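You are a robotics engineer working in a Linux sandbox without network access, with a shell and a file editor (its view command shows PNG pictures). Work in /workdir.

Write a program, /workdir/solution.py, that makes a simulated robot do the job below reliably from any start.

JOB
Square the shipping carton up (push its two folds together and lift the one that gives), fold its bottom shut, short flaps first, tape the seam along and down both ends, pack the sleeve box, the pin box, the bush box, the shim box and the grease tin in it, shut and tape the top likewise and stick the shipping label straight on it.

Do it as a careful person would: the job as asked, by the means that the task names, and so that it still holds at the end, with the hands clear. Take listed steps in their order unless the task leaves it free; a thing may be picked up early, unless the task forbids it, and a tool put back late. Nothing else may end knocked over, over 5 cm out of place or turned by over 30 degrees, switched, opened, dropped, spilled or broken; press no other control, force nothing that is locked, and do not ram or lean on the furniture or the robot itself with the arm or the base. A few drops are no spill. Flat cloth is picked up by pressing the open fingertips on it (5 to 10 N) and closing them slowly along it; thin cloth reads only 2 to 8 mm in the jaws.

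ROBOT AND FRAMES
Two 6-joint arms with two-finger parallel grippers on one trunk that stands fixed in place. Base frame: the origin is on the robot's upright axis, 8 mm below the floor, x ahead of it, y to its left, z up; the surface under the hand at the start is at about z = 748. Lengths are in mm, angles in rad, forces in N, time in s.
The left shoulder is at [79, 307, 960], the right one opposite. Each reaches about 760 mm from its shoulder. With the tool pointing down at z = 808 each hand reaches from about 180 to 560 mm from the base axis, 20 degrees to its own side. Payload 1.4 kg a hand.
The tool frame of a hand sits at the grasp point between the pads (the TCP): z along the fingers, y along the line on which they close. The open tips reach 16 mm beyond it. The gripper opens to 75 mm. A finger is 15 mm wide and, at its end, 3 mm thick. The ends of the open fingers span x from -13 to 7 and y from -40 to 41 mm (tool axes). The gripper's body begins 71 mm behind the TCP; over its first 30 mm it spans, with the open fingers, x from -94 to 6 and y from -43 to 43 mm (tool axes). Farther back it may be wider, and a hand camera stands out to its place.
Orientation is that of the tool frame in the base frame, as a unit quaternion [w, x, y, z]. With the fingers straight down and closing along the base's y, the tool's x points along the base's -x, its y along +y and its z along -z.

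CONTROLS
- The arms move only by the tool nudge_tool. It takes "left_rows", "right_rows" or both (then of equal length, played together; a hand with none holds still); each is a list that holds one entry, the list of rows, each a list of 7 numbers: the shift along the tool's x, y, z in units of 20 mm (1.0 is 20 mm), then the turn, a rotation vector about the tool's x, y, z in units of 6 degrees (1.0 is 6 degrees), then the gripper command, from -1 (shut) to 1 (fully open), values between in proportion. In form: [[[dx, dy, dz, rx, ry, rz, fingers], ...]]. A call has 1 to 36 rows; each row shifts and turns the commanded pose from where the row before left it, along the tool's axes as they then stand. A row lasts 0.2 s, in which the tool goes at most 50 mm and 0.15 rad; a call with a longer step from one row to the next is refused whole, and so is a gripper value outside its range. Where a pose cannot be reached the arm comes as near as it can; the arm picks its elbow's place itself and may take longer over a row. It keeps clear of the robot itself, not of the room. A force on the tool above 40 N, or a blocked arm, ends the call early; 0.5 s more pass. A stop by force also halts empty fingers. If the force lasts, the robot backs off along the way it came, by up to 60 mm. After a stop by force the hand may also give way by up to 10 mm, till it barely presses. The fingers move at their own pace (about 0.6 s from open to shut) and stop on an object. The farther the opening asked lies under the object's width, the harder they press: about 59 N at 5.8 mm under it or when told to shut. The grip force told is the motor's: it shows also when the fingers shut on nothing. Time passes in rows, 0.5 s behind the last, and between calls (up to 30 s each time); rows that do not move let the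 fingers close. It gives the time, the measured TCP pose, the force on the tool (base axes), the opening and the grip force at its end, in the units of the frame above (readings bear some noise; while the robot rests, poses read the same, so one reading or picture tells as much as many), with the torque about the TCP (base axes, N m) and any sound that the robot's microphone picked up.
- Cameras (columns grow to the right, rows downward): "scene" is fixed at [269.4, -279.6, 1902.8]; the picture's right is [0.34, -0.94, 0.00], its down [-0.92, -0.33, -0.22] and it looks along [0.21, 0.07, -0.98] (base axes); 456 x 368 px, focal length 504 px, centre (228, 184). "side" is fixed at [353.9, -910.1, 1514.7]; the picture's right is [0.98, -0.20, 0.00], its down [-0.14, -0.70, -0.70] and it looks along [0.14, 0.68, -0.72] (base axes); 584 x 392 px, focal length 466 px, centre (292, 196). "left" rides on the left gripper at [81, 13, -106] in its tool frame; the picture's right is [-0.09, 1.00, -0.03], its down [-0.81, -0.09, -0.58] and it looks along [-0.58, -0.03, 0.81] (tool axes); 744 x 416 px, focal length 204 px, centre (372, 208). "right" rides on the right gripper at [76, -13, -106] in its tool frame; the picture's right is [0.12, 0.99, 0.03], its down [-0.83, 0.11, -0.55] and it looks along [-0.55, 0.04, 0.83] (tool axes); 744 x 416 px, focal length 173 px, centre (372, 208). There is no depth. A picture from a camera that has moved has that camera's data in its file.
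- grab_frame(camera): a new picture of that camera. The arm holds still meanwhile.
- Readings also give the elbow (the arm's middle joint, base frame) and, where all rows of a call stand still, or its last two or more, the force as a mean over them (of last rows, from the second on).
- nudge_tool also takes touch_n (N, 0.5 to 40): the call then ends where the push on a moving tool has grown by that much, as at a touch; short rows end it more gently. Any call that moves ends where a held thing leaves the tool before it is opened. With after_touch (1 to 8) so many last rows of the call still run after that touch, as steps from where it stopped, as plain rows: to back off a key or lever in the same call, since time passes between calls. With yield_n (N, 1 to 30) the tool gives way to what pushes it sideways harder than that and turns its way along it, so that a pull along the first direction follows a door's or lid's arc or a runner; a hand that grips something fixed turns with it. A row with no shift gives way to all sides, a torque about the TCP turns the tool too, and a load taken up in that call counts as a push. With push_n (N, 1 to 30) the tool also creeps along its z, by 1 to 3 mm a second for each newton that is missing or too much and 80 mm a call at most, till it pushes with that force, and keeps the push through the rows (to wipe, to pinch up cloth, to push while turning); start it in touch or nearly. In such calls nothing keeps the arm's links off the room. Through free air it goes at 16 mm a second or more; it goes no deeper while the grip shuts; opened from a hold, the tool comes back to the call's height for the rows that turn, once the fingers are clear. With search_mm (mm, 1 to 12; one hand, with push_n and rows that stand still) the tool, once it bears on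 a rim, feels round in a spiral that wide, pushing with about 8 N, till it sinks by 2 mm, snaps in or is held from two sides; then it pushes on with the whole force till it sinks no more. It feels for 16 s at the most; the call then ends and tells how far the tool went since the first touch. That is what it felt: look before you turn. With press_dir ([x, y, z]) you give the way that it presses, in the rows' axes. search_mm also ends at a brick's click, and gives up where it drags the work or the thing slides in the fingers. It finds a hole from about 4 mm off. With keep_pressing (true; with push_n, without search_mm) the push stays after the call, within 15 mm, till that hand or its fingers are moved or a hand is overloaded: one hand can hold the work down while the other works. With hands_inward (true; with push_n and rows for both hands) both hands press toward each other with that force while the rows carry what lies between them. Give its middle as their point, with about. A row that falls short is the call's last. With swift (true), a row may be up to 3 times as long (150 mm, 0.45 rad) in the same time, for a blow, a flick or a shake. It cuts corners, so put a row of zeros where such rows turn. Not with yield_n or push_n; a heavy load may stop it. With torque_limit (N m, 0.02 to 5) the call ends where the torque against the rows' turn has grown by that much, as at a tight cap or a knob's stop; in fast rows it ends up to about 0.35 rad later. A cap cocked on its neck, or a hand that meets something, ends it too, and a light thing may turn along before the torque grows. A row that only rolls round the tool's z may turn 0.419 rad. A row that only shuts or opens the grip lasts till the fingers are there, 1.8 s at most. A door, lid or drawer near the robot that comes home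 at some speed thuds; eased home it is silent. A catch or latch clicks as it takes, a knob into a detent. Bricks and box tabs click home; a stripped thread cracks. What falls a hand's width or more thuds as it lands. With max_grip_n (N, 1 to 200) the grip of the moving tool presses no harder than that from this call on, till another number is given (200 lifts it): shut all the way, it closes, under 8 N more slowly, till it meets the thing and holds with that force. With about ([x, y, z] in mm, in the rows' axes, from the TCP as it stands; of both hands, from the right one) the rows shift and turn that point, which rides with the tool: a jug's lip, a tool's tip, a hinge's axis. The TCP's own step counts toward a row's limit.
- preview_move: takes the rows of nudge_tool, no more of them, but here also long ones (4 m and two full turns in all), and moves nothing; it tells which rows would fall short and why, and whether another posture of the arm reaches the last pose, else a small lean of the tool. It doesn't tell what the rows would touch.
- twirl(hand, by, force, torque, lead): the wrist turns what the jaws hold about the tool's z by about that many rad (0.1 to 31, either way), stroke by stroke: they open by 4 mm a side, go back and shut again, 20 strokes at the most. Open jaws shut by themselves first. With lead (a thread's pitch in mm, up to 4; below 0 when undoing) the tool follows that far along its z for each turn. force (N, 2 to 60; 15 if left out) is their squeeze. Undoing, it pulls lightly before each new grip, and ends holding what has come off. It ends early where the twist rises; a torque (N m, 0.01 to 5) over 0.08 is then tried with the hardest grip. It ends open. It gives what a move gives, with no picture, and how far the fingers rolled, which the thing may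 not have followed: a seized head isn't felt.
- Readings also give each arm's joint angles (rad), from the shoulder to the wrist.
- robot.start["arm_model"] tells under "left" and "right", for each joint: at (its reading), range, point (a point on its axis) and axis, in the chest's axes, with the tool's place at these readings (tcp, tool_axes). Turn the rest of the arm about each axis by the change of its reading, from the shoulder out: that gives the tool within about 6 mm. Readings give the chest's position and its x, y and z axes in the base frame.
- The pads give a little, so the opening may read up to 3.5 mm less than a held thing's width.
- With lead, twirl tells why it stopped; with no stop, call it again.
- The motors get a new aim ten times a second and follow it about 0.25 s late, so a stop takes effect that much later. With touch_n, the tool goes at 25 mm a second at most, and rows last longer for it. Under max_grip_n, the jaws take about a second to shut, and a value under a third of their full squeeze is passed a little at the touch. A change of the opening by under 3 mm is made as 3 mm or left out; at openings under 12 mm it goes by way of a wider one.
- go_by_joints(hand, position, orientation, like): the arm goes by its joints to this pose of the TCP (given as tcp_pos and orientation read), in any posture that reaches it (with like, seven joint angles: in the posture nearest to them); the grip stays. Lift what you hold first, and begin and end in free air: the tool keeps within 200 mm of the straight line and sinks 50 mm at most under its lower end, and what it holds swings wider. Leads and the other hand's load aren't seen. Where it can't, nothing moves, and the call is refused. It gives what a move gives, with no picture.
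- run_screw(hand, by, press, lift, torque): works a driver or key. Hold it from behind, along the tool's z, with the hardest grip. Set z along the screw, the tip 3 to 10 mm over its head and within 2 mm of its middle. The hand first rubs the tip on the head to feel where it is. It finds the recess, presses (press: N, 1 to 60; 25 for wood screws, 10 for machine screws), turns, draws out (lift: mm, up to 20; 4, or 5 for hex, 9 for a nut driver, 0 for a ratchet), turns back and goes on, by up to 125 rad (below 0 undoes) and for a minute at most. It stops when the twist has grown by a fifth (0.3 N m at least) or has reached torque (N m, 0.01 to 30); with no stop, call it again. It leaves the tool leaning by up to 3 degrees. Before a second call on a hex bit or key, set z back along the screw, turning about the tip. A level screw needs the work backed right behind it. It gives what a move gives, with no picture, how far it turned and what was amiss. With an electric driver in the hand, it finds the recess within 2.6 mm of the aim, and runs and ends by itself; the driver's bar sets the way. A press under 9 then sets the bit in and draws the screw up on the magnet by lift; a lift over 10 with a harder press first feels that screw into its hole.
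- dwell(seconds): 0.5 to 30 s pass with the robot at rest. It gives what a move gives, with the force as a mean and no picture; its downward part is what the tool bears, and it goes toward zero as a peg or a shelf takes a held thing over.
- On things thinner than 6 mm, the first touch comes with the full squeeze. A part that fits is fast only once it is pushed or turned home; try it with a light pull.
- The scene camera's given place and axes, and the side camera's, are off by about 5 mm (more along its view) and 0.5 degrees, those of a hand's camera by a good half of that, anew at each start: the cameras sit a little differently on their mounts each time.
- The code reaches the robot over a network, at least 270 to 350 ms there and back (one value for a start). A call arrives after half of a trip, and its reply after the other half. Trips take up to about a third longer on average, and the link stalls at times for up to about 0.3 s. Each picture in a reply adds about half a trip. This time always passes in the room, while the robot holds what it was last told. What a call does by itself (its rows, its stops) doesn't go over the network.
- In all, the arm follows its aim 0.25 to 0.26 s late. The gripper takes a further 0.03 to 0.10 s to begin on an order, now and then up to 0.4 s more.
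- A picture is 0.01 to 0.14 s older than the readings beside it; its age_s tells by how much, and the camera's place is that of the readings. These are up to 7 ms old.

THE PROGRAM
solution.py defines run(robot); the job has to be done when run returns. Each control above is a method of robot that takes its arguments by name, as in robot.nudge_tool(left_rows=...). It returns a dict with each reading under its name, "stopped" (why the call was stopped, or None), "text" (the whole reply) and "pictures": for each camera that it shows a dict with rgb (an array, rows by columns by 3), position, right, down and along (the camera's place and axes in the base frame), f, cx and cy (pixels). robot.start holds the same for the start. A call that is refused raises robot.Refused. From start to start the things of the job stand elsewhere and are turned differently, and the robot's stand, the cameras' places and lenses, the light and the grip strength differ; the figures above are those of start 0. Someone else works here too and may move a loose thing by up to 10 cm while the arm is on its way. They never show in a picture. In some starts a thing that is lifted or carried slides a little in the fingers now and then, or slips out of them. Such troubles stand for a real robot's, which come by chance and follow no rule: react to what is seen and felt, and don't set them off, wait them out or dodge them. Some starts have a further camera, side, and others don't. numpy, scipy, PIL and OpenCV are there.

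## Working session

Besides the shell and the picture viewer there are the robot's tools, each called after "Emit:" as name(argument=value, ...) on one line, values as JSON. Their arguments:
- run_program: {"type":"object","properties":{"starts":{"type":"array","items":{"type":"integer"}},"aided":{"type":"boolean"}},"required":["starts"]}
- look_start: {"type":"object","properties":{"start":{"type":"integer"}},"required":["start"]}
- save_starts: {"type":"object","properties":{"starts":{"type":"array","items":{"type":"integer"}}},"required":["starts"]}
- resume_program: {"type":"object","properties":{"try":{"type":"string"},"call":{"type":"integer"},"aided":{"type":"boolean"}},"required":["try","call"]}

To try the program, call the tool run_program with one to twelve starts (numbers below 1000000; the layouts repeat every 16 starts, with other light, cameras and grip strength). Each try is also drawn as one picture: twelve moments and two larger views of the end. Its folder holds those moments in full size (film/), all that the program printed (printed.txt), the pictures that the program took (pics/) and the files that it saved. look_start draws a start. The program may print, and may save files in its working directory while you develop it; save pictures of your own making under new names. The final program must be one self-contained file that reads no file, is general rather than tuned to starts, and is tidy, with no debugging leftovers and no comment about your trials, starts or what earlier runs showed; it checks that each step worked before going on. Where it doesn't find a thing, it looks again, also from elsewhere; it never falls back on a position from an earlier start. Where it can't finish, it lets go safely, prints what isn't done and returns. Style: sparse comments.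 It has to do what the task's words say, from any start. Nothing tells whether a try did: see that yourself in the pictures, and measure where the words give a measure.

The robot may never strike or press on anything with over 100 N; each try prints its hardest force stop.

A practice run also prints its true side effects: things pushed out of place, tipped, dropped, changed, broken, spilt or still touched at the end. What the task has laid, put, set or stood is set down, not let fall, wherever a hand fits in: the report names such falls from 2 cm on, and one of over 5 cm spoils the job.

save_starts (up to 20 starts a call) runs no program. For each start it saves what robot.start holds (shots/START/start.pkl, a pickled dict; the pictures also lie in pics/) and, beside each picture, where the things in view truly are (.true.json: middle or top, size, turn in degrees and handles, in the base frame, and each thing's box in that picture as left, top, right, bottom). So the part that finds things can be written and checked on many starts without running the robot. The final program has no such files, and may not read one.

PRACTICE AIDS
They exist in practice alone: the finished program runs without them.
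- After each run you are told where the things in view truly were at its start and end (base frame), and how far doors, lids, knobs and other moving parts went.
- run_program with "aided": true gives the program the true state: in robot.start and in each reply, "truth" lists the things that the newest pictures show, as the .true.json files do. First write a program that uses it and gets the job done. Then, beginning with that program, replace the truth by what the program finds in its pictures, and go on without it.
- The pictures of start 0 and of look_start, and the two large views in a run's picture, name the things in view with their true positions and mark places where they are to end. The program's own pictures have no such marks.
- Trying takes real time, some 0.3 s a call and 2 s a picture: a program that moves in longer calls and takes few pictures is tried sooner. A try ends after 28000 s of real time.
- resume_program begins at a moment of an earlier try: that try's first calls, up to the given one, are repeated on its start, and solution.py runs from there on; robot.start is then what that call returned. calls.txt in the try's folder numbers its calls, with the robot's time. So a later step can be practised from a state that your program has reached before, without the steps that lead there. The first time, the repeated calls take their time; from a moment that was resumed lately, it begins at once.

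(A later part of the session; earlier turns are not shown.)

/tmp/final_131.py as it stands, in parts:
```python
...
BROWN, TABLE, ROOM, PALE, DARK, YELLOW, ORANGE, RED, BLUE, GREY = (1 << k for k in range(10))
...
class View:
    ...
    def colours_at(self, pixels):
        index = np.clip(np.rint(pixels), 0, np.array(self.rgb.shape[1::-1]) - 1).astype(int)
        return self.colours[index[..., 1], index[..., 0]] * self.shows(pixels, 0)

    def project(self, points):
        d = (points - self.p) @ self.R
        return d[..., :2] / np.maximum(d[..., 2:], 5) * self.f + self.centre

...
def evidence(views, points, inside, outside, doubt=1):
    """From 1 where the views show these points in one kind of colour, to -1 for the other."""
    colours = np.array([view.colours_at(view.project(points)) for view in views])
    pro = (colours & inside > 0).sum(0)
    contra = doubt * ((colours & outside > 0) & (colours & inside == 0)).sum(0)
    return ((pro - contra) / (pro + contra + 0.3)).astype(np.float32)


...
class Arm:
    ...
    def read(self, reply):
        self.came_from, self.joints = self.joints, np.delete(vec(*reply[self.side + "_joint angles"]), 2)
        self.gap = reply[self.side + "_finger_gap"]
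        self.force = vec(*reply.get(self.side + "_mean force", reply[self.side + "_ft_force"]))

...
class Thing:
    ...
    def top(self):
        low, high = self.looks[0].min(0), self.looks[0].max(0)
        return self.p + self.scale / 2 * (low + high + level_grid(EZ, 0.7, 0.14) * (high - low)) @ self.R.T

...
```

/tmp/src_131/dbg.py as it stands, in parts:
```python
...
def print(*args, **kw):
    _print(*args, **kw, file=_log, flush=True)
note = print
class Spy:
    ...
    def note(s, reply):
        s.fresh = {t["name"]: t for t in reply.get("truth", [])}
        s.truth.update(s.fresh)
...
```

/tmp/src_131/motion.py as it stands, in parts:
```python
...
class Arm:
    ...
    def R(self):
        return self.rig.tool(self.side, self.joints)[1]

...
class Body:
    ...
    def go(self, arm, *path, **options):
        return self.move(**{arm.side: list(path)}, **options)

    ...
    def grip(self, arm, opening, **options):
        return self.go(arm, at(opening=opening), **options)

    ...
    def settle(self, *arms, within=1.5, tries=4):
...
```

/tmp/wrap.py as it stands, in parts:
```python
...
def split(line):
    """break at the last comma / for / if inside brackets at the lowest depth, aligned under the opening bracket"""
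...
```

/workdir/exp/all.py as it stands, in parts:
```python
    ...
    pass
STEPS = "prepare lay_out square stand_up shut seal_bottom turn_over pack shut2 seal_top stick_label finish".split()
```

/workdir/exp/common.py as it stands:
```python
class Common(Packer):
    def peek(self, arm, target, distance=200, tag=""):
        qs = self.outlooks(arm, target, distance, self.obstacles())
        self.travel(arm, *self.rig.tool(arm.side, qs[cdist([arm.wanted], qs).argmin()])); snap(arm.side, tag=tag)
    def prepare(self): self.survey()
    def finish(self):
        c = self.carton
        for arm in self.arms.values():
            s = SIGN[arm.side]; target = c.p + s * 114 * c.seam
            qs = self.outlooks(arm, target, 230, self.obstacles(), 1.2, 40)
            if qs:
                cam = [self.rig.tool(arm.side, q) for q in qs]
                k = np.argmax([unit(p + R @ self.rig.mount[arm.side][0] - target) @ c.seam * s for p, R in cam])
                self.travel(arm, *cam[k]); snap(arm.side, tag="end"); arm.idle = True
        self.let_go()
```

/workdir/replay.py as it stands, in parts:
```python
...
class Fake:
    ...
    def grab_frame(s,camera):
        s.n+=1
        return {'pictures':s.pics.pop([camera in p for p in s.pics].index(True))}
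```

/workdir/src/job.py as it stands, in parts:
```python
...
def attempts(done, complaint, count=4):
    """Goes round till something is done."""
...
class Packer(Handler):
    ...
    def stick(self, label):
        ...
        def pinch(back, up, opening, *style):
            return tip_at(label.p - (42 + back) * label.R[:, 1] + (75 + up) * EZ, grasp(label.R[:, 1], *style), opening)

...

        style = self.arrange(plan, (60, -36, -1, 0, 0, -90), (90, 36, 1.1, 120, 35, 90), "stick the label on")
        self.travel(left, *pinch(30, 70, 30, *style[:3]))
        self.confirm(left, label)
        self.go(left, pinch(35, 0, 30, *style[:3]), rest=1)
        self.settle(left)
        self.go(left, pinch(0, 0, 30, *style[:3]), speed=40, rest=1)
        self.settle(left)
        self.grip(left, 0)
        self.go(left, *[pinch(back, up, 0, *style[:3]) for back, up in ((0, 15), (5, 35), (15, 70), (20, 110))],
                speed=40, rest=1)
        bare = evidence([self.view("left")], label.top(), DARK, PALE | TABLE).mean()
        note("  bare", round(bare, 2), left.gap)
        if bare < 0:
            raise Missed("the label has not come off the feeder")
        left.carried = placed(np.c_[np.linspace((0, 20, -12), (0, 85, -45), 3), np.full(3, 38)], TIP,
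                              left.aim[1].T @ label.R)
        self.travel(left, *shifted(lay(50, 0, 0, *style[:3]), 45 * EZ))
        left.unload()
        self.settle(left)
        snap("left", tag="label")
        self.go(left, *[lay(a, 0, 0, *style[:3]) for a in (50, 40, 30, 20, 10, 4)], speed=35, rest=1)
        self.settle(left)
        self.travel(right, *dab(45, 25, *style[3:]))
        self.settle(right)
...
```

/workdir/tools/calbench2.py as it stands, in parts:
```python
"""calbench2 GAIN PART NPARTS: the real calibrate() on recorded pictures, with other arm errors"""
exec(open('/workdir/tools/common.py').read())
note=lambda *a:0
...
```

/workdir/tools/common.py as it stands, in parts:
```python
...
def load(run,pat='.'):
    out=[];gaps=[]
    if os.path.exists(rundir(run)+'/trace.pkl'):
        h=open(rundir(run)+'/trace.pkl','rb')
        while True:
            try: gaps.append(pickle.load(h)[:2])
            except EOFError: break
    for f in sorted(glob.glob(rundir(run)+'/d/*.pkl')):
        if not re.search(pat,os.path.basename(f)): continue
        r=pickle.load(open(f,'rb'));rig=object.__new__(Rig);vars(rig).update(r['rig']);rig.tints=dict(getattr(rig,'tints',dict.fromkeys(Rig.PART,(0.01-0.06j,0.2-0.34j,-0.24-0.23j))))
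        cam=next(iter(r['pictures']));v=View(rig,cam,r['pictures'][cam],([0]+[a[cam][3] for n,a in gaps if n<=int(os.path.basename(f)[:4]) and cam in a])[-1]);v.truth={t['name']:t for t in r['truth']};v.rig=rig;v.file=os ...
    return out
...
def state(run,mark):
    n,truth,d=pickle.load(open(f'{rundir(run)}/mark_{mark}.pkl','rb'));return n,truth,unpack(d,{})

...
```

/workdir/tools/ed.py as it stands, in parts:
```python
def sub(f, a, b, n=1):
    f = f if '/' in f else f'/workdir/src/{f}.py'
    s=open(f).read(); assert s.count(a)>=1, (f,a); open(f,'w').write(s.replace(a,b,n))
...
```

View /workdir/v/m.png

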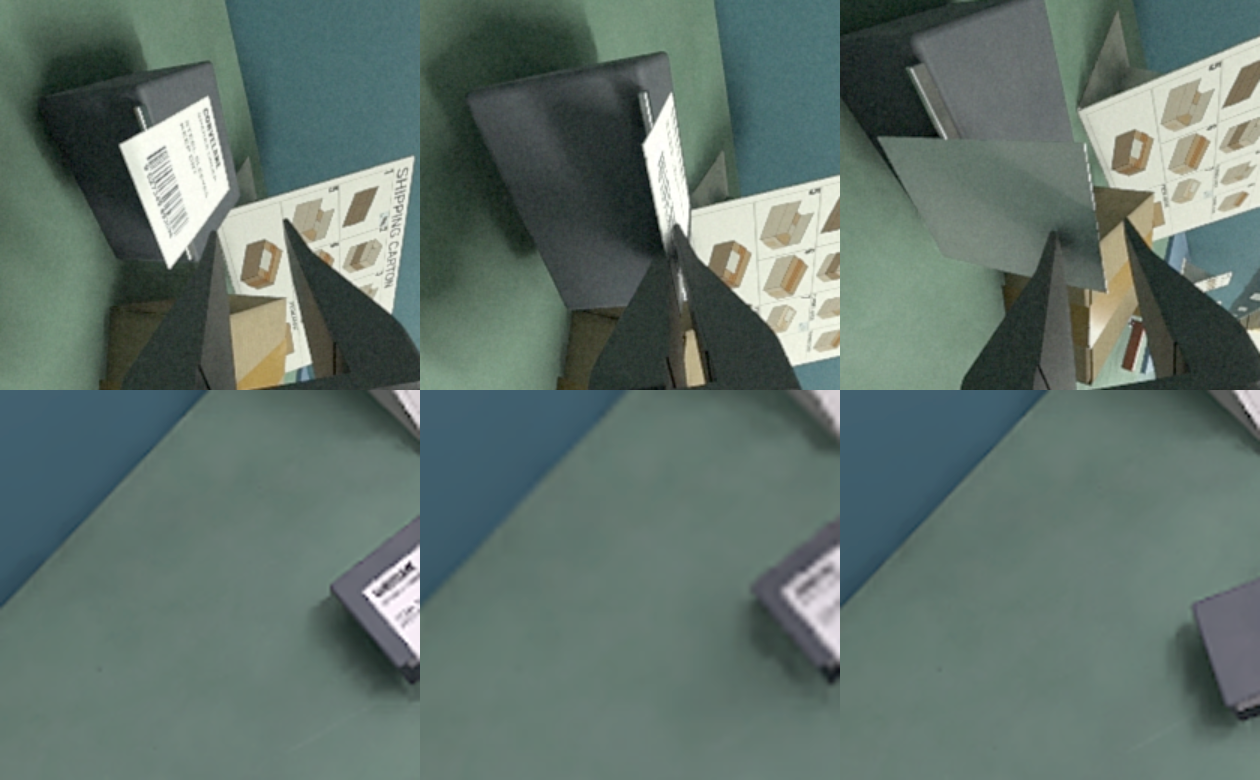

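```bash
cd /workdir && cmp solution.py /tmp/final_131.py && grep -h "bare" runs/1[12]*/log.txt runs/130*/log.txt | awk '{print $NF}' | sort -n | uniq -c | tr '\n' ';'; echo; grep -h "^ *[0-9.]* *label [0-9]" runs/12[5-9]*/log.txt runs/130*/log.txt | cut -c1-80 | tail -45; grep -n "def grip" -A14 src/*.py; grep -n "def settle" -A22 src/*.py; grep -n "def tip_at" -A6 src/*.py; grep -n "def hand" -A8 src/*.py; grep -n "^TIP\|TIP =" src/*.py
cat > solution.py <<'E'
def run(robot):
    r = robot.start
    print(r["left_finger_gap"], r["left_tcp_pos"], r["left_orientation"], r["left_ft_force"])
    for camera in ("left", "scene", "right"):
        r = robot.grab_frame(camera=camera)
        print([t for t in r["truth"] if "label" in t["name"] or "feeder" in t["name"]])
E
```

```text
      4 0.0;      3 0.1;     20 0.2;     23 0.3;      5 0.4;
label 0.75 [  5.2   3.  -99.9] -0.3
label 0.84 [   3.5    3.  -100. ] -0.1
label 0.66 [  1.2   4.6 -99.9] 0.6
label 0.81 [  3.1   1.7 -99.9] -0.0
label 0.8 [ -3.1  -2.8 -99.9] 0.3
label 0.84 [ -3.2   1.5 -99.9] -1.2
label 0.7 [ -0.3  -2.8 -99.9] -0.2
label 0.71 [  2.7   1.2 -99.9] -0.4
label 0.85 [   0.5   -3.  -100.4] -0.4
label 0.83 [ -1.2   0.1 -99.9] -0.2
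label 0.75 [   3.1    5.9 -100.9] -0.1
label 0.83 [  3.7   1.3 -99.9] -0.2
label 0.72 [  5.3   1.5 -99.9] -0.6
label 0.82 [   5.5    0.9 -100.7] -1.6
label 0.83 [  -3.9    0.1 -100.5] 0.2
label 0.75 [   3.6   -1.6 -100.6] -0.3
label 0.75 [  4.1   2.6 -99.9] 0.0
label 0.79 [ -1.4  -3.7 -99.9] 1.1
label 0.68 [ -0.4  -0.3 -99.9] -0.1
label 0.86 [ -0.4  -2.2 -99.9] 0.0
label 0.8 [  4.2  -2.2 -99.9] 0.0
label 0.86 [   3.    -4.8 -100.4] -1.1
label 0.83 [   4.8    2.8 -100.4] -0.6
label 0.85 [  4.2  -0.1 -99.9] -0.2
label 0.81 [  3.4   0.4 -99.9] -0.9
label 0.83 [ -0.   -2.2 -99.9] -0.1
label 0.8 [  3.5  -0.  -99.9] -0.1
label 0.8 [   6.1    0.1 -100.5] -1.3
label 0.75 [  1.1   1.6 -99.9] 0.1
label 0.79 [  -2.    -1.9 -100.6] 0.1
label 0.77 [  4.2  -2.6 -99.9] -0.3
src/motion.py:162:    def grip(self, arm, opening, **options):
src/motion.py-163-        return self.go(arm, at(opening=opening), **options)
src/motion.py-164-
src/motion.py-165-    def release(self, arm, opening):
src/motion.py-166-        """Opens the fingers once the arm is slack, so that it does not spring."""
src/motion.py-167-        for _ in range(2):
src/motion.py-168-            if np.linalg.norm(arm.p - arm.aim[0]) > 7:
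src/motion.py-169-                self.go(arm, at(arm.p, arm.R), speed=60, rest=1)
src/motion.py-170-        self.grip(arm, opening, max_grip_n=200)
src/motion.py-171-
src/motion.py-172-    def settle(self, *arms, within=1.5, tries=4):
src/motion.py-173-        for _ in range(tries):
src/motion.py-174-            arms = [arm for arm in arms if np.linalg.norm(arm.p - arm.aim[0]) > within]
src/motion.py-175-            if not arms:
src/motion.py-176-                break
src/motion.py:172:    def settle(self, *arms, within=1.5, tries=4):
src/motion.py-173-        for _ in range(tries):
src/motion.py-174-            arms = [arm for arm in arms if np.linalg.norm(arm.p - arm.aim[0]) > within]
src/motion.py-175-            if not arms:
src/motion.py-176-                break
src/motion.py-177-            for arm in arms:
src/motion.py-178-                arm.correct()
src/motion.py-179-            self.move(rest=1, **{arm.side: at() for arm in arms})
src/motion.py-180-
src/motion.py-181-    def swing(self, **paths):
src/motion.py-182-        """Goes through free air by these waypoints, with evenly turning joints."""
src/motion.py-183-        tracks = {}
src/motion.py-184-        for side, path in paths.items():
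src/motion.py-185-            q, opening, track = self.arms[side].wanted, self.arms[side].opening, []
src/motion.py-186-            for point in [path] if isinstance(path, tuple) else path:
src/motion.py-187-                p, R, new, _ = at(*point)
src/motion.py-188-                opening = opening if new is None else new
src/motion.py-189-                change = self.rig.posture(side, p, R) - q
src/motion.py-190-                twists = np.array([jacobian(side, q + t * change) @ change for t in (0, 0.5, 1)])
src/motion.py-191-                count = 1 + int((np.linalg.norm(twists.reshape(3, 2, 3), axis=2) / (44, 0.13)).max())
src/motion.py-192-                track += [(*self.rig.tool(side, q + t * change), opening, np.zeros(3))
src/motion.py-193-                          for t in np.arange(1, count + 1) / count]
src/motion.py-194-                q = q + change
src/motion.py:211:def tip_at(point, R, opening=0, tip=TIP):
src/motion.py-212-    return point - R @ tip, R, opening
src/motion.py-213-
src/motion.py-214-
src/motion.py-215-def shifted(pose, shift):
src/motion.py-216-    return (pose[0] + shift, *pose[1:])
src/motion.py-217-
src/job.py:238:        def hands(k, style, off=0, force=squeeze):
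src/job.py-239-            p, R, lift = stages[k]
src/job.py-240-            pitch, spin, up, tilt, lean, roll, follow = style
src/job.py-241-            pads = R @ turn(spin * DEG * u) @ hand(u, pitch)
src/job.py-242-            prop = turn((yaws[-1] / 2 + follow * (yaws[k] - yaws[-1] / 2)) * EZ) @ hand(v, tilt, lean, -roll)
src/job.py-243-            return {"left": (*tip_at(p + up * EZ - (116 + off) * R @ u, pads, 50), lift * EZ + force * R @ u),
src/job.py-244-                    "right": (*tip_at(p + up * EZ + (117 + off) * R @ u, prop), lift * EZ - force * R @ u)}
src/job.py-245-
src/job.py-246-        def plan(*style):
--
src/job.py:282:        def hands(style, radius, force=0):
src/job.py-283-            return {"left": fork(-1, radius, force, *style[:3]), "right": fork(1, radius, force, *style[3:])}
src/job.py-284-
src/job.py-285-        def plan(*style):
src/job.py-286-            for _, R, *_ in hands(style, first).values():
src/job.py-287-                yield 1.3 * abs(R[:, 1] @ cross(EZ, out)) - 1.5 * abs(R[:, 1] @ out) - 0.2
src/job.py-288-            for blocks, radius in ((carton.bodies(), first + 25), (carton.bodies(), first), ((), last)):
src/job.py-289-                yield blocks, hands(style, radius)
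src/job.py-290-
--
src/motion.py:205:def hand(ahead, tilt=0.0, lean=0.0, roll=0.0):
src/motion.py-206-    """The tool pointing down, rolled, leant to the left and then tilted toward the level direction ahead (degrees)."""
src/motion.py-207-    slanted = frame(EZ, ahead) @ turn(-tilt * DEG * EY) @ turn(lean * DEG * EX)
src/motion.py-208-    return slanted @ turn(math.pi * EY) @ turn(roll * DEG * EZ)
src/motion.py-209-
src/motion.py-210-
src/motion.py-211-def tip_at(point, R, opening=0, tip=TIP):
src/motion.py-212-    return point - R @ tip, R, opening
src/motion.py-213-
--
src/plan.py:13:def hand_balls(opening):
src/plan.py-14-    """The hand as balls (x, y, z, radius) in the tool's axes."""
src/plan.py-15-    finger = FINGER + (0, opening / 2, 0, 0)
src/plan.py-16-    return np.vstack([finger, finger * (1, -1, 1, 1), PALM, [(88, y, -120, 20) for y in (-14, 14)]])
src/plan.py-17-
src/plan.py-18-
src/plan.py-19-def arm_balls(side, q):
src/plan.py-20-    shoulder, elbow, wrist, hand = arm_points(side, q)
src/plan.py-21-    radial, pitch = vec(math.cos(q[0]), SIGN[side] * math.sin(q[0]), 0), q[1] + q[2]
src/motion.py:1:TIP = vec(2, 0, 15.5)
```

Emit:
resume_program(try="131_start301", call=705, aided=true)

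```text
start 301: the program ran to its end; ended at 1591 s after 3 calls; force stops 0; side effects: order label feed is still touched; order label is still touched; picture: runs/133_start301/film.png
truly, at the start (base frame, mm): sleeve box middle [295.0, 148.0, 745.0], turned 82.0 degrees; shipping carton inside top [278.0, -281.0, 810.0], turned -86.0 degrees; pin box middle [274.0, -9.0, 745.0], turned -126.0 degrees; bush box middle [305.0, -85.0, 747.0], turned -161.0 degrees; shim box middle [399.0, 52.0, 744.0], turned 124.0 degrees; grease tin middle [394.0, 139.0, 745.0], turned -50.0 degrees; shipping label middle [522.0, -1.0, 807.0], turned -99.0 degrees; shipping carton left wall middle [318.0, -243.0, 740.0], turned to 2.0 degrees (shut 90.0, open 0.0); shipping carton left bottom flap middle [236.0, -249.0, 740.0], turned to 0.0 degrees (shut 90.0, open 0.0); shipping carton front bottom flap middle [234.0, -284.0, 733.0], turned to 0.0 degrees (shut 90.0, open 0.0); shipping carton left top flap middle [400.0, -237.0, 740.0], turned to 0.0 degrees (shut 90.0, open 0.0); shipping carton front top flap middle [407.0, -272.0, 733.0], turned to 0.0 degrees (shut 90.0, open 0.0); shipping carton back wall middle [331.0, -428.0, 742.0], turned to 178.0 degrees (shut 90.0, open 0.0); shipping carton back bottom flap middle [244.0, -434.0, 742.0], turned to 0.0 degrees (shut 90.0, open 0.0); shipping carton back top flap middle [417.0, -422.0, 742.0], turned to 0.0 degrees (shut 90.0, open 0.0); shipping carton right wall middle [333.0, -463.0, 736.0], turned to 2.0 degrees (shut 90.0, open 0.0)
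truly, at the end (base frame, mm): shipping carton middle [530.0, -161.0, 781.0], turned -49.0 degrees; sleeve box middle [441.0, -180.0, 752.0], turned 131.0 degrees; shipping carton inside top [472.0, -211.0, 739.0], turned -49.0 degrees; pin box middle [502.0, -254.0, 752.0], turned 131.0 degrees; bush box middle [425.0, -163.0, 781.0], turned 131.0 degrees; shim box middle [511.0, -265.0, 778.0], turned -49.0 degrees; grease tin middle [467.0, -216.0, 779.0], turned -94.0 degrees; shipping label middle [522.0, 0.0, 809.0], turned -99.0 degrees; label feeder middle [548.0, -4.0, 769.0], turned -99.0 degrees; shipping carton left wall middle [398.0, -126.0, 781.0], turned to 90.3 degrees (shut 90.0, open 0.0); shipping carton left top flap middle [423.0, -155.0, 826.0], turned to 90.0 degrees (shut 90.0, open 0.0); shipping carton left bottom flap middle [423.0, -155.0, 737.0], turned to 89.7 degrees (shut 90.0, open 0.0); shipping carton front top flap middle [501.0, -186.0, 829.0], turned to 90.3 degrees (shut 90.0, open 0.0); shipping carton front bottom flap middle [501.0, -186.0, 733.0], turned to 90.0 degrees (shut 90.0, open 0.0); shipping carton back top flap middle [442.0, -235.0, 829.0], turned to 90.2 degrees (shut 90.0, open 0.0); shipping carton back bottom flap middle [442.0, -235.0, 733.0], turned to 90.0 degrees (shut 90.0, open 0.0)
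truly, parts that move: shipping carton left wall turns from 90 (shut) to 0 (open) degrees: 2 at the start, 2 to 95 on the way, 90.3 at the end; shipping carton left bottom flap turns from 90 (shut) to 0 (open) degrees: 0 at the start, 0 to 153.3 on the way, 89.7 at the end; shipping carton front bottom flap turns from 90 (shut) to 0 (open) degrees: 0 at the start, -0.2 to 90.4 on the way, 90 at the end; shipping carton left top flap turns from 90 (shut) to 0 (open) degrees: 0 at the start, -0.6 to 111.4 on the way, 90 at the end; shipping carton front top flap turns from 90 (shut) to 0 (open) degrees: 0 at the start, -0.7 to 90.3 on the way, 90.3 at the end; shipping carton back wall turns from 90 (shut) to 0 (open) degrees: 178 at the start, 45 to 178 on the way, 89.7 at the end; shipping carton back bottom flap turns from 90 (shut) to 0 (open) degrees: 0 at the start, -0.8 to 90.4 on the way, 90 at the end; shipping carton back top flap turns from 90 (shut) to 0 (open) degrees: 0 at the start, -0.2 to 90.3 on the way, 90.2 at the end
5.2 [459.8, -11.5, 824.4] [0.462, 0.577, 0.547, 0.393] [-3.1, 1.3, 1.3]
[{'name': 'shipping label', 'centre': [522.0, 0.0, 809.0], 'size': [76.0, 114.0, 0.0], 'yaw': -99.0, 'tilt': 0, 'foot_top_z': [806.0, 811.0]}, {'name': 'label feeder', 'centre': [548.0, -4.0, 769.0], 'size': [120.0, 118.0, 75.0], 'yaw': -99.0, 'tilt': 0, 'foot_top_z': [731.0, 806.0]}]
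[{'name': 'shipping label', 'centre': [522.0, 0.0, 809.0], 'size': [76.0, 114.0, 0.0], 'yaw': -99.0, 'tilt': 0, 'foot_top_z': [806.0, 811.0]}, {'name': 'label feeder', 'centre': [548.0, -4.0, 769.0], 'size': [120.0, 118.0, 75.0], 'yaw': -99.0, 'tilt': 0, 'foot_top_z': [731.0, 806.0]}]
[{'name': 'shipping label', 'centre': [522.0, 0.0, 809.0], 'size': [76.0, 114.0, 0.0], 'yaw': -99.0, 'tilt': 0, 'foot_top_z': [806.0, 811.0]}, {'name': 'label feeder', 'centre': [548.0, -4.0, 769.0], 'size': [120.0, 118.0, 75.0], 'yaw': -99.0, 'tilt': 0, 'foot_top_z': [731.0, 806.0]}]
```

```bash
cd /workdir && cp /tmp/final_131.py solution.py; grep -n "def attempts" -A12 src/*.py; grep -n "def let_go" -A25 src/*.py; cat exp/all.py; ls runs/130_start291/d | tail -12; ls runs/130_start291 | tr '\n' ' '; cat > /tmp/bare.py <<'E'
exec(open('/workdir/tools/common.py').read())
for d in sorted(glob.glob('/workdir/runs/12[7-9]*')+glob.glob('/workdir/runs/130*')):
    a=os.path.basename(d).replace('_start',':')
    if not os.path.exists(d+'/mark_finish.pkl') or not os.path.exists(d+'/mark_stick_label.pkl'): continue
    n0=state(a,'stick_label')[0];J=state(a,'finish')[2]
    lab=J['label'] if isinstance(J,dict) else J.label
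    fs=[os.path.basename(f) for f in sorted(glob.glob(d+'/d/*.pkl')) if int(os.path.basename(f)[:4])>=n0][:2]
    vs=load(a,'|'.join(fs))
    print(a,[(v.file,round(float(evidence([v],lab.top(),DARK,PALE|TABLE).mean()),2),round(float((v.colours_at(v.project(lab.top()))&PALE>0).mean()),2)) for v in vs])
E
OMP_NUM_THREADS=1 python3 /tmp/bare.py
```

```text
src/job.py:12:def attempts(done, complaint, count=4):
src/job.py-13-    """Goes round till something is done."""
src/job.py-14-    for attempt in range(count + 1):
src/job.py-15-        if done():
src/job.py-16-            return
src/job.py-17-        if attempt == count:
src/job.py-18-            raise Failure(complaint)
src/job.py-19-        yield attempt
src/job.py-20-
src/job.py-21-
src/job.py-22-WORK = Gun.hold(20, 180)
src/job.py-23-FINGER_RIDGES = np.array([(x, y, -40) for x in (0, -35) for y in (-9, 9)])
src/job.py-24-
src/handle.py:251:    def let_go(self):
src/handle.py-252-        """Sets down what is held and takes the hands away."""
src/handle.py-253-        steps = [(self.ease_off,), *((self.set_aside, arm.load) for arm in self.arms.values() if arm.load),
src/handle.py-254-                 (self.withdraw, self.left), (self.withdraw, self.right)]
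src/handle.py-255-        for step, *arguments in steps if self.standing else ():
src/handle.py-256-            with contextlib.suppress(Failure, self.robot.Refused):
src/handle.py-257-                step(*arguments)
class Job(Common):
    pass
STEPS = "prepare lay_out square stand_up shut seal_bottom turn_over pack shut2 seal_top stick_label finish".split()
0730_right.pkl
0739_right.pkl
0741_right.pkl
0743_right.pkl
0745_left.pkl
0750_left.pkl
0761_left.pkl
0765_left_label.pkl
0783_right.pkl
0786_left.pkl
0790_left_end.pkl
0792_right_end.pkl
calls.txt d film film.png log.txt mark_finish.pkl mark_lay_out.pkl mark_pack.pkl mark_prepare.pkl mark_seal_bottom.pkl mark_seal_top.pkl mark_shut.pkl mark_shut2.pkl mark_square.pkl mark_stand_up.pkl mark_stick_label.pkl mark_turn_over.pkl pics printed.txt solution.py text.txt trace.pkl 127:269 [('0744_left_end', 0.0, 0.0), ('0746_right_end', -0.34, 0.44)]
127:271 [('0834_left_end', 0.0, 0.0), ('0836_right_end', 0.0, 0.0)]
127:273 [('0828_left_end', 0.0, 0.0), ('0830_right_end', 0.0, 0.0)]
127:274 [('0727_left_end', 0.26, 0.0), ('0729_right_end', 0.21, 0.0)]
127:275 [('0792_left_end', 0.0, 0.0), ('0794_right_end', 0.77, 0.0)]
127:276 [('0880_left_end', 0.0, 0.0), ('0882_right_end', 0.0, 0.0)]
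127:277 [('0788_left_end', 0.0, 0.0), ('0790_right_end', 0.04, 0.0)]
127:280 [('0849_left_end', 0.0, 0.0), ('0851_right_end', 0.24, 0.0)]
127:283 [('0788_left_end', 0.0, 0.0), ('0790_right_end', 0.61, 0.0)]
127:284 [('1008_left_end', 0.0, 0.0), ('1010_right_end', -0.41, 0.53)]
127:285 [('0764_left_end', 0.0, 0.0), ('0766_right_end', -0.77, 1.0)]
130:272 [('0896_left_end', 0.0, 0.0), ('0898_right_end', 0.0, 0.0)]
130:278 [('0769_left_end', 0.0, 0.0), ('0771_right_end', 0.31, 0.0)]
130:279 [('0772_left_end', 0.0, 0.0), ('0774_right_end', 0.0, 0.0)]
130:282 [('0816_left_end', 0.0, 0.0), ('0818_right_end', 0.14, 0.0)]
130:284 [('0959_left_end', 0.0, 0.0), ('0961_right_end', -0.64, 0.83)]
130:286 [('0817_left_end', 0.0, 0.0), ('0819_right_end', 0.12, 0.0)]
130:287 [('0808_left_end', 0.0, 0.0), ('0810_right_end', -0.59, 0.77)]
130:289 [('0774_left_end', 0.0, 0.0), ('0776_right_end', -0.1, 0.14)]
130:291 [('0790_left_end', 0.02, 0.0), ('0792_right_end', 0.7, 0.0)]
130:292 [('0860_left_end', 0.0, 0.0), ('0862_right_end', 0.67, 0.0)]
```

```bash
cd /workdir && sed -i "s/n0=state(a,'stick_label')\[0\]/n0=state(a,'seal_top')[0]/" /tmp/bare.py && OMP_NUM_THREADS=1 python3 /tmp/bare.py
```

```text
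127:269 [('0707_left', -0.75, 0.98), ('0714_left', 0.28, 0.11)]
127:271 [('0800_left', -0.77, 1.0), ('0805_left', 0.51, 0.11)]
127:273 [('0792_left', -0.77, 1.0), ('0798_left', 0.65, 0.02)]
127:274 [('0685_left', -0.77, 1.0), ('0695_left', 0.51, 0.0)]
127:275 [('0752_left', -0.54, 0.72), ('0764_left', 0.65, 0.06)]
127:276 [('0836_left', -0.77, 1.0), ('0849_left', 0.16, 0.07)]
127:277 [('0747_left', -0.77, 1.0), ('0757_left', 0.32, 0.09)]
127:280 [('0811_left', -0.77, 1.0), ('0820_left', 0.56, 0.0)]
127:283 [('0749_left', -0.77, 1.0), ('0755_left', 0.77, 0.0)]
127:284 [('0969_left', -0.77, 1.0), ('0977_left', 0.61, 0.0)]
127:285 [('0726_left', -0.77, 1.0), ('0735_left', 0.28, 0.0)]
130:272 [('0857_left', -0.77, 1.0), ('0867_left', 0.38, 0.01)]
130:278 [('0734_left', -0.77, 1.0), ('0740_left', 0.49, 0.01)]
130:279 [('0730_left', -0.77, 1.0), ('0740_left', 0.27, 0.14)]
130:282 [('0773_left', -0.77, 1.0), ('0783_left', 0.44, 0.05)]
130:284 [('0922_left', -0.77, 1.0), ('0928_left', 0.65, 0.0)]
130:286 [('0778_left', -0.77, 1.0), ('0788_left', 0.55, 0.11)]
130:287 [('0766_left', -0.77, 1.0), ('0779_left', 0.26, 0.07)]
130:289 [('0732_left', -0.77, 1.0), ('0741_left', 0.26, 0.14)]
130:291 [('0750_left', -0.51, 0.67), ('0761_left', 0.6, 0.11)]
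130:292 [('0822_left', -0.77, 1.0), ('0832_left', 0.64, 0.0)]
```

```bash
cd /workdir && python3 - <<'E'
exec(open('/workdir/tools/ed.py').read())
sub('job',"label.p - (42 + back) * label.R[:, 1]","label.p - (44 + back) * label.R[:, 1]")
sub('job',"""        self.grip(left, 0)
        self.go(left, *[pinch(back, up, 0""","""        self.grip(left, 0)
        for _ in attempts(lambda: left.gap < 1.5, "the fingers catch the feeder's lip"):
            self.grip(left, 16)
            label.p = label.p - 6 * label.R[:, 1]
            self.go(left, pinch(0, 0, 16, *style[:3]), speed=30, rest=1)
            self.settle(left)
            self.grip(left, 0)
            note("  pinched again", left.gap)
        self.go(left, *[pinch(back, up, 0""")
sub('job',"        if bare < 0:\n","        if bare < -0.2:\n")
E
cat > exp/lip.py <<'E'
class Job(Common):
    def confirm(self, arm, thing):
        Common.confirm(self, arm, thing)
        thing.p = thing.p + 15 * thing.R[:, 1]
STEPS = "prepare lay_out square stand_up shut seal_bottom turn_over pack shut2 seal_top stick_label finish".split()
E
./build.py exp/lip.py 130:289 seal_top; grep -n "def move" -A62 src/motion.py
```

```text
resume try 130_start289 call 729
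135:    def move(self, speed=150, spin=0.6, rest=0, **request):
136-        """Goes straight through the waypoints given as left= and right=; see at()."""
137-        paths = {side: request.pop(side) for side in SIGN if side in request}
138-        paths = {side: [path] if isinstance(path, tuple) else path for side, path in paths.items()}
139-        tracks = {side: [] for side in paths}
140-        here = {side: (*self.arms[side].aim, self.arms[side].opening, self.arms[side].push) for side in paths}
141-        for k in range(max(map(len, paths.values()))):
142-            goal = {side: [old if new is None else new
143-                           for old, new in zip(here[side], at(*path[min(k, len(path) - 1)]))]
144-                    for side, path in paths.items()}
145-            twist = {side: turn_of(here[side][1].T @ goal[side][1]) for side in paths}
146-            seconds = max(max(np.linalg.norm(goal[s][0] - here[s][0]) / speed, np.linalg.norm(twist[s]) / spin,
147-                              np.linalg.norm(goal[s][3] - here[s][3]) / 20) for s in paths)
148-            count = max(1, math.ceil(seconds / 0.2 - 1e-6))
149-            for side in paths:
150-                (p, R, _, push), (p2, _, opening, push2) = here[side], goal[side]
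151-                tracks[side] += [(p + t * (p2 - p), R @ turn(t * twist[side]), opening, push + t * (push2 - push))
152-                                 for t in np.arange(1, count + 1) / count]
153-            here = goal
154-        return self.play({side: track + track[-1:] * rest for side, track in tracks.items()}, **request)
155-
156-    def go(self, arm, *path, **options):
157-        return self.move(**{arm.side: list(path)}, **options)
158-
159-    def both(self, path, **options):
160-        return self.move(**{side: [poses[side] for poses in path] for side in SIGN}, **options)
161-
162-    def grip(self, arm, opening, **options):
163-        return self.go(arm, at(opening=opening), **options)
164-
165-    def release(self, arm, opening):
166-        """Opens the fingers once the arm is slack, so that it does not spring."""
167-        for _ in range(2):
168-            if np.linalg.norm(arm.p - arm.aim[0]) > 7:
169-                self.go(arm, at(arm.p, arm.R), speed=60, rest=1)
170-        self.grip(arm, opening, max_grip_n=200)
171-
172-    def settle(self, *arms, within=1.5, tries=4):
173-        for _ in range(tries):
174-            arms = [arm for arm in arms if np.linalg.norm(arm.p - arm.aim[0]) > within]
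175-            if not arms:
176-                break
177-            for arm in arms:
178-                arm.correct()
179-            self.move(rest=1, **{arm.side: at() for arm in arms})
180-
181-    def swing(self, **paths):
182-        """Goes through free air by these waypoints, with evenly turning joints."""
183-        tracks = {}
184-        for side, path in paths.items():
185-            q, opening, track = self.arms[side].wanted, self.arms[side].opening, []
186-            for point in [path] if isinstance(path, tuple) else path:
187-                p, R, new, _ = at(*point)
188-                opening = opening if new is None else new
189-                change = self.rig.posture(side, p, R) - q
190-                twists = np.array([jacobian(side, q + t * change) @ change for t in (0, 0.5, 1)])
191-                count = 1 + int((np.linalg.norm(twists.reshape(3, 2, 3), axis=2) / (44, 0.13)).max())
192-                track += [(*self.rig.tool(side, q + t * change), opening, np.zeros(3))
193-                          for t in np.arange(1, count + 1) / count]
194-                q = q + change
195-            tracks[side] = track
196-        count = max(map(len, tracks.values())) + 2
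197-        return self.play({side: track + track[-1:] * (count - len(track)) for side, track in tracks.items()})
```

Emit:
resume_program(try="130_start289", call=729, aided=true)

```text
start 289: the program ran to its end; ended at 1775 s after 50 calls; force stops 0; side effects: none; picture: runs/134_start289/film.png
truly, at the start (base frame, mm): shipping carton middle [389.0, -195.0, 737.0], turned -102.0 degrees; sleeve box middle [451.0, 171.0, 749.0], turned -138.0 degrees; shipping carton inside top [348.0, -187.0, 814.0], turned -102.0 degrees; pin box middle [298.0, 66.0, 749.0], turned 98.0 degrees; bush box middle [386.0, -1.0, 751.0], turned -170.0 degrees; shim box middle [313.0, 209.0, 748.0], turned -15.0 degrees; grease tin middle [382.0, 96.0, 751.0], turned 0.0 degrees; shipping label middle [517.0, 45.0, 810.0], turned -87.0 degrees; shipping carton left bottom flap middle [315.0, -144.0, 744.0], turned to 0.0 degrees (shut 90.0, open 0.0); shipping carton front bottom flap middle [304.0, -178.0, 737.0], turned to 0.0 degrees (shut 90.0, open 0.0); shipping carton left wall middle [396.0, -161.0, 744.0], turned to 2.0 degrees (shut 90.0, open 0.0); shipping carton back bottom flap middle [274.0, -325.0, 746.0], turned to 0.0 degrees (shut 90.0, open 0.0); shipping carton left top flap middle [477.0, -178.0, 744.0], turned to 0.0 degrees (shut 90.0, open 0.0); shipping carton front top flap middle [473.0, -213.0, 737.0], turned to 0.0 degrees (shut 90.0, open 0.0); shipping carton back wall middle [359.0, -342.0, 746.0], turned to 178.0 degrees (shut 90.0, open 0.0); shipping carton right bottom flap middle [271.0, -360.0, 740.0], turned to -0.0 degrees (shut 90.0, open 0.0)
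truly, at the end (base frame, mm): shipping carton middle [516.0, -152.0, 785.0], turned -50.0 degrees; sleeve box middle [427.0, -167.0, 756.0], turned 131.0 degrees; shipping carton inside top [457.0, -202.0, 743.0], turned -50.0 degrees; pin box middle [494.0, -244.0, 757.0], turned -49.0 degrees; bush box middle [413.0, -150.0, 787.0], turned 130.0 degrees; shim box middle [499.0, -252.0, 784.0], turned -50.0 degrees; grease tin middle [456.0, -205.0, 786.0], turned -29.0 degrees; shipping label middle [479.0, -170.0, 835.0], turned -140.0 degrees; shipping carton back top flap middle [429.0, -229.0, 833.0], turned to 90.2 degrees (shut 90.0, open 0.0); shipping carton back wall middle [400.0, -253.0, 785.0], turned to 90.9 degrees (shut 90.0, open 0.0); red tape gun middle [390.0, -569.0, 764.0], turned 24.0 degrees; shipping carton right top flap middle [505.0, -259.0, 829.0], turned to 90.0 degrees (shut 90.0, open 0.0); shipping carton left top flap middle [411.0, -146.0, 829.0], turned to 90.0 degrees (shut 90.0, open 0.0); shipping carton right wall middle [530.0, -288.0, 785.0], turned to 89.1 degrees (shut 90.0, open 0.0); shipping carton back bottom flap middle [429.0, -229.0, 737.0], turned to 90.0 degrees (shut 90.0, open 0.0); shipping carton front top flap middle [487.0, -177.0, 833.0], turned to 90.3 degrees (shut 90.0, open 0.0)
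truly, parts that move: shipping carton left bottom flap turns from 90 (shut) to 0 (open) degrees: 0 at the start, 0 to 154.6 on the way, 89.7 at the end; shipping carton front bottom flap turns from 90 (shut) to 0 (open) degrees: 0 at the start, 0 to 90.4 on the way, 90 at the end; shipping carton left wall turns from 90 (shut) to 0 (open) degrees: 2 at the start, 2 to 121 on the way, 89.1 at the end; shipping carton back bottom flap turns from 90 (shut) to 0 (open) degrees: 0 at the start, -0.9 to 90.4 on the way, 90 at the end; shipping carton left top flap turns from 90 (shut) to 0 (open) degrees: 0 at the start, -1.5 to 106.4 on the way, 90 at the end; shipping carton front top flap turns from 90 (shut) to 0 (open) degrees: 0 at the start, 0 to 90.3 on the way, 90.3 at the end; shipping carton back wall turns from 90 (shut) to 0 (open) degrees: 178 at the start, 45 to 178 on the way, 90.9 at the end; shipping carton right bottom flap turns from 90 (shut) to 0 (open) degrees: -0 at the start, -3.3 to 148.1 on the way, 89.7 at the end
```

```bash
cd /workdir && cut -c1-160 runs/134_start289/log.txt | grep -v "^ *plan\|search" | tail -14; ./build.py final && python3 tools/lint.py && cp solution.py /tmp/final_135.py && rm -rf /tmp/src_135 && cp -r src /tmp/src_135 && diff /tmp/final_131.py solution.py; wc -l solution.py
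```

```text
stick the label on [75.   0.   0.1 60.  17.5  0. ] 1.0 
  hover 0.66 [-0.9  0.9  0. ]
  bare 0.36 0.4
label 0.75 [  4.7  14.8 -99.9] -0.5
== stick_label call 768 t 1747 
== finish call 779 t 1773 
unused seek {'allowed'}
once []
undefined set()
2374 lines; >125: 0 max 120
['# It turns under the fingertips only while it slides.']
2225c2225
<             return tip_at(label.p - (42 + back) * label.R[:, 1] + (75 + up) * EZ, grasp(label.R[:, 1], *style), opening)
---
>             return tip_at(label.p - (44 + back) * label.R[:, 1] + (75 + up) * EZ, grasp(label.R[:, 1], *style), opening)
2253a2254,2259
>         for _ in attempts(lambda: left.gap < 1.5, "the fingers catch the feeder's lip"):
>             self.grip(left, 16)
>             label.p = label.p - 6 * label.R[:, 1]
>             self.go(left, pinch(0, 0, 16, *style[:3]), speed=30, rest=1)
>             self.settle(left)
>             self.grip(left, 0)
2257c2263
<         if bare < 0:
---
>         if bare < -0.2:
2373 solution.py
```

```bash
cd /workdir && sed -i 's/+ 15 \*/+ 22 */' exp/lip.py && ./build.py exp/lip.py 130:289 seal_top
```

```text
resume try 130_start289 call 729
```

Emit:
resume_program(try="130_start289", call=729, aided=true)

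```text
start 289: the program ran to its end; ended at 1780 s after 54 calls; force stops 0; side effects: none; picture: runs/135_start289/film.png
truly, at the start (base frame, mm): shipping carton middle [389.0, -195.0, 737.0], turned -102.0 degrees; sleeve box middle [451.0, 171.0, 749.0], turned -138.0 degrees; shipping carton inside top [348.0, -187.0, 814.0], turned -102.0 degrees; pin box middle [298.0, 66.0, 749.0], turned 98.0 degrees; bush box middle [386.0, -1.0, 751.0], turned -170.0 degrees; shim box middle [313.0, 209.0, 748.0], turned -15.0 degrees; grease tin middle [382.0, 96.0, 751.0], turned 0.0 degrees; shipping label middle [517.0, 45.0, 810.0], turned -87.0 degrees; shipping carton left bottom flap middle [315.0, -144.0, 744.0], turned to 0.0 degrees (shut 90.0, open 0.0); shipping carton front bottom flap middle [304.0, -178.0, 737.0], turned to 0.0 degrees (shut 90.0, open 0.0); shipping carton left wall middle [396.0, -161.0, 744.0], turned to 2.0 degrees (shut 90.0, open 0.0); shipping carton back bottom flap middle [274.0, -325.0, 746.0], turned to 0.0 degrees (shut 90.0, open 0.0); shipping carton left top flap middle [477.0, -178.0, 744.0], turned to 0.0 degrees (shut 90.0, open 0.0); shipping carton front top flap middle [473.0, -213.0, 737.0], turned to 0.0 degrees (shut 90.0, open 0.0); shipping carton back wall middle [359.0, -342.0, 746.0], turned to 178.0 degrees (shut 90.0, open 0.0); shipping carton right bottom flap middle [271.0, -360.0, 740.0], turned to -0.0 degrees (shut 90.0, open 0.0)
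truly, at the end (base frame, mm): shipping carton middle [517.0, -154.0, 785.0], turned -50.0 degrees; shipping label middle [479.0, -174.0, 835.0], turned -140.0 degrees; shipping carton back top flap middle [430.0, -229.0, 833.0], turned to 90.2 degrees (shut 90.0, open 0.0); shipping carton back wall middle [401.0, -254.0, 785.0], turned to 90.9 degrees (shut 90.0, open 0.0); red tape gun middle [390.0, -569.0, 764.0], turned 24.0 degrees; shipping carton right top flap middle [506.0, -261.0, 829.0], turned to 90.0 degrees (shut 90.0, open 0.0); shipping carton left top flap middle [412.0, -147.0, 829.0], turned to 90.0 degrees (shut 90.0, open 0.0); shipping carton right wall middle [531.0, -290.0, 785.0], turned to 89.1 degrees (shut 90.0, open 0.0); shipping carton back bottom flap middle [430.0, -229.0, 737.0], turned to 90.0 degrees (shut 90.0, open 0.0); shipping carton front top flap middle [488.0, -178.0, 833.0], turned to 90.3 degrees (shut 90.0, open 0.0); shipping carton left wall middle [387.0, -118.0, 785.0], turned to 89.1 degrees (shut 90.0, open 0.0); shipping carton front bottom flap middle [488.0, -178.0, 737.0], turned to 90.0 degrees (shut 90.0, open 0.0)
truly, parts that move: shipping carton left bottom flap turns from 90 (shut) to 0 (open) degrees: 0 at the start, 0 to 0 on the way, 0 at the end; shipping carton front bottom flap turns from 90 (shut) to 0 (open) degrees: 0 at the start, 0 to 90 on the way, 90 at the end; shipping carton left wall turns from 90 (shut) to 0 (open) degrees: 2 at the start, 2 to 89.1 on the way, 89.1 at the end; shipping carton back bottom flap turns from 90 (shut) to 0 (open) degrees: 0 at the start, 0 to 90 on the way, 90 at the end; shipping carton left top flap turns from 90 (shut) to 0 (open) degrees: 0 at the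 start, 0 to 90 on the way, 90 at the end; shipping carton front top flap turns from 90 (shut) to 0 (open) degrees: 0 at the start, 0 to 90.3 on the way, 90.3 at the end; shipping carton back wall turns from 90 (shut) to 0 (open) degrees: 178 at the start, 90.9 to 178 on the way, 90.9 at the end; shipping carton right bottom flap turns from 90 (shut) to 0 (open) degrees: -0 at the start, -0 to -0 on the way, -0 at the end
```

```bash
cd /workdir && cut -c1-160 $(ls -d runs/13[5-9]_start289 | tail -1)/log.txt | tail -14
```

```text
stick the label on [75.   0.   0.1 60.  17.5  0. ] 1.0 
  hover 0.64 [-0.9  0.8  0. ]
  pinched again 4.3
  pinched again 0.4
  bare 0.4 0.4
label 0.74 [  1.4  11.6 -99.9] -0.5
== stick_label call 772 t 1752 
== finish call 783 t 1778 
```

```bash
cd /workdir && ./build.py final && cmp solution.py /tmp/final_135.py && echo same
```

```text
same
```

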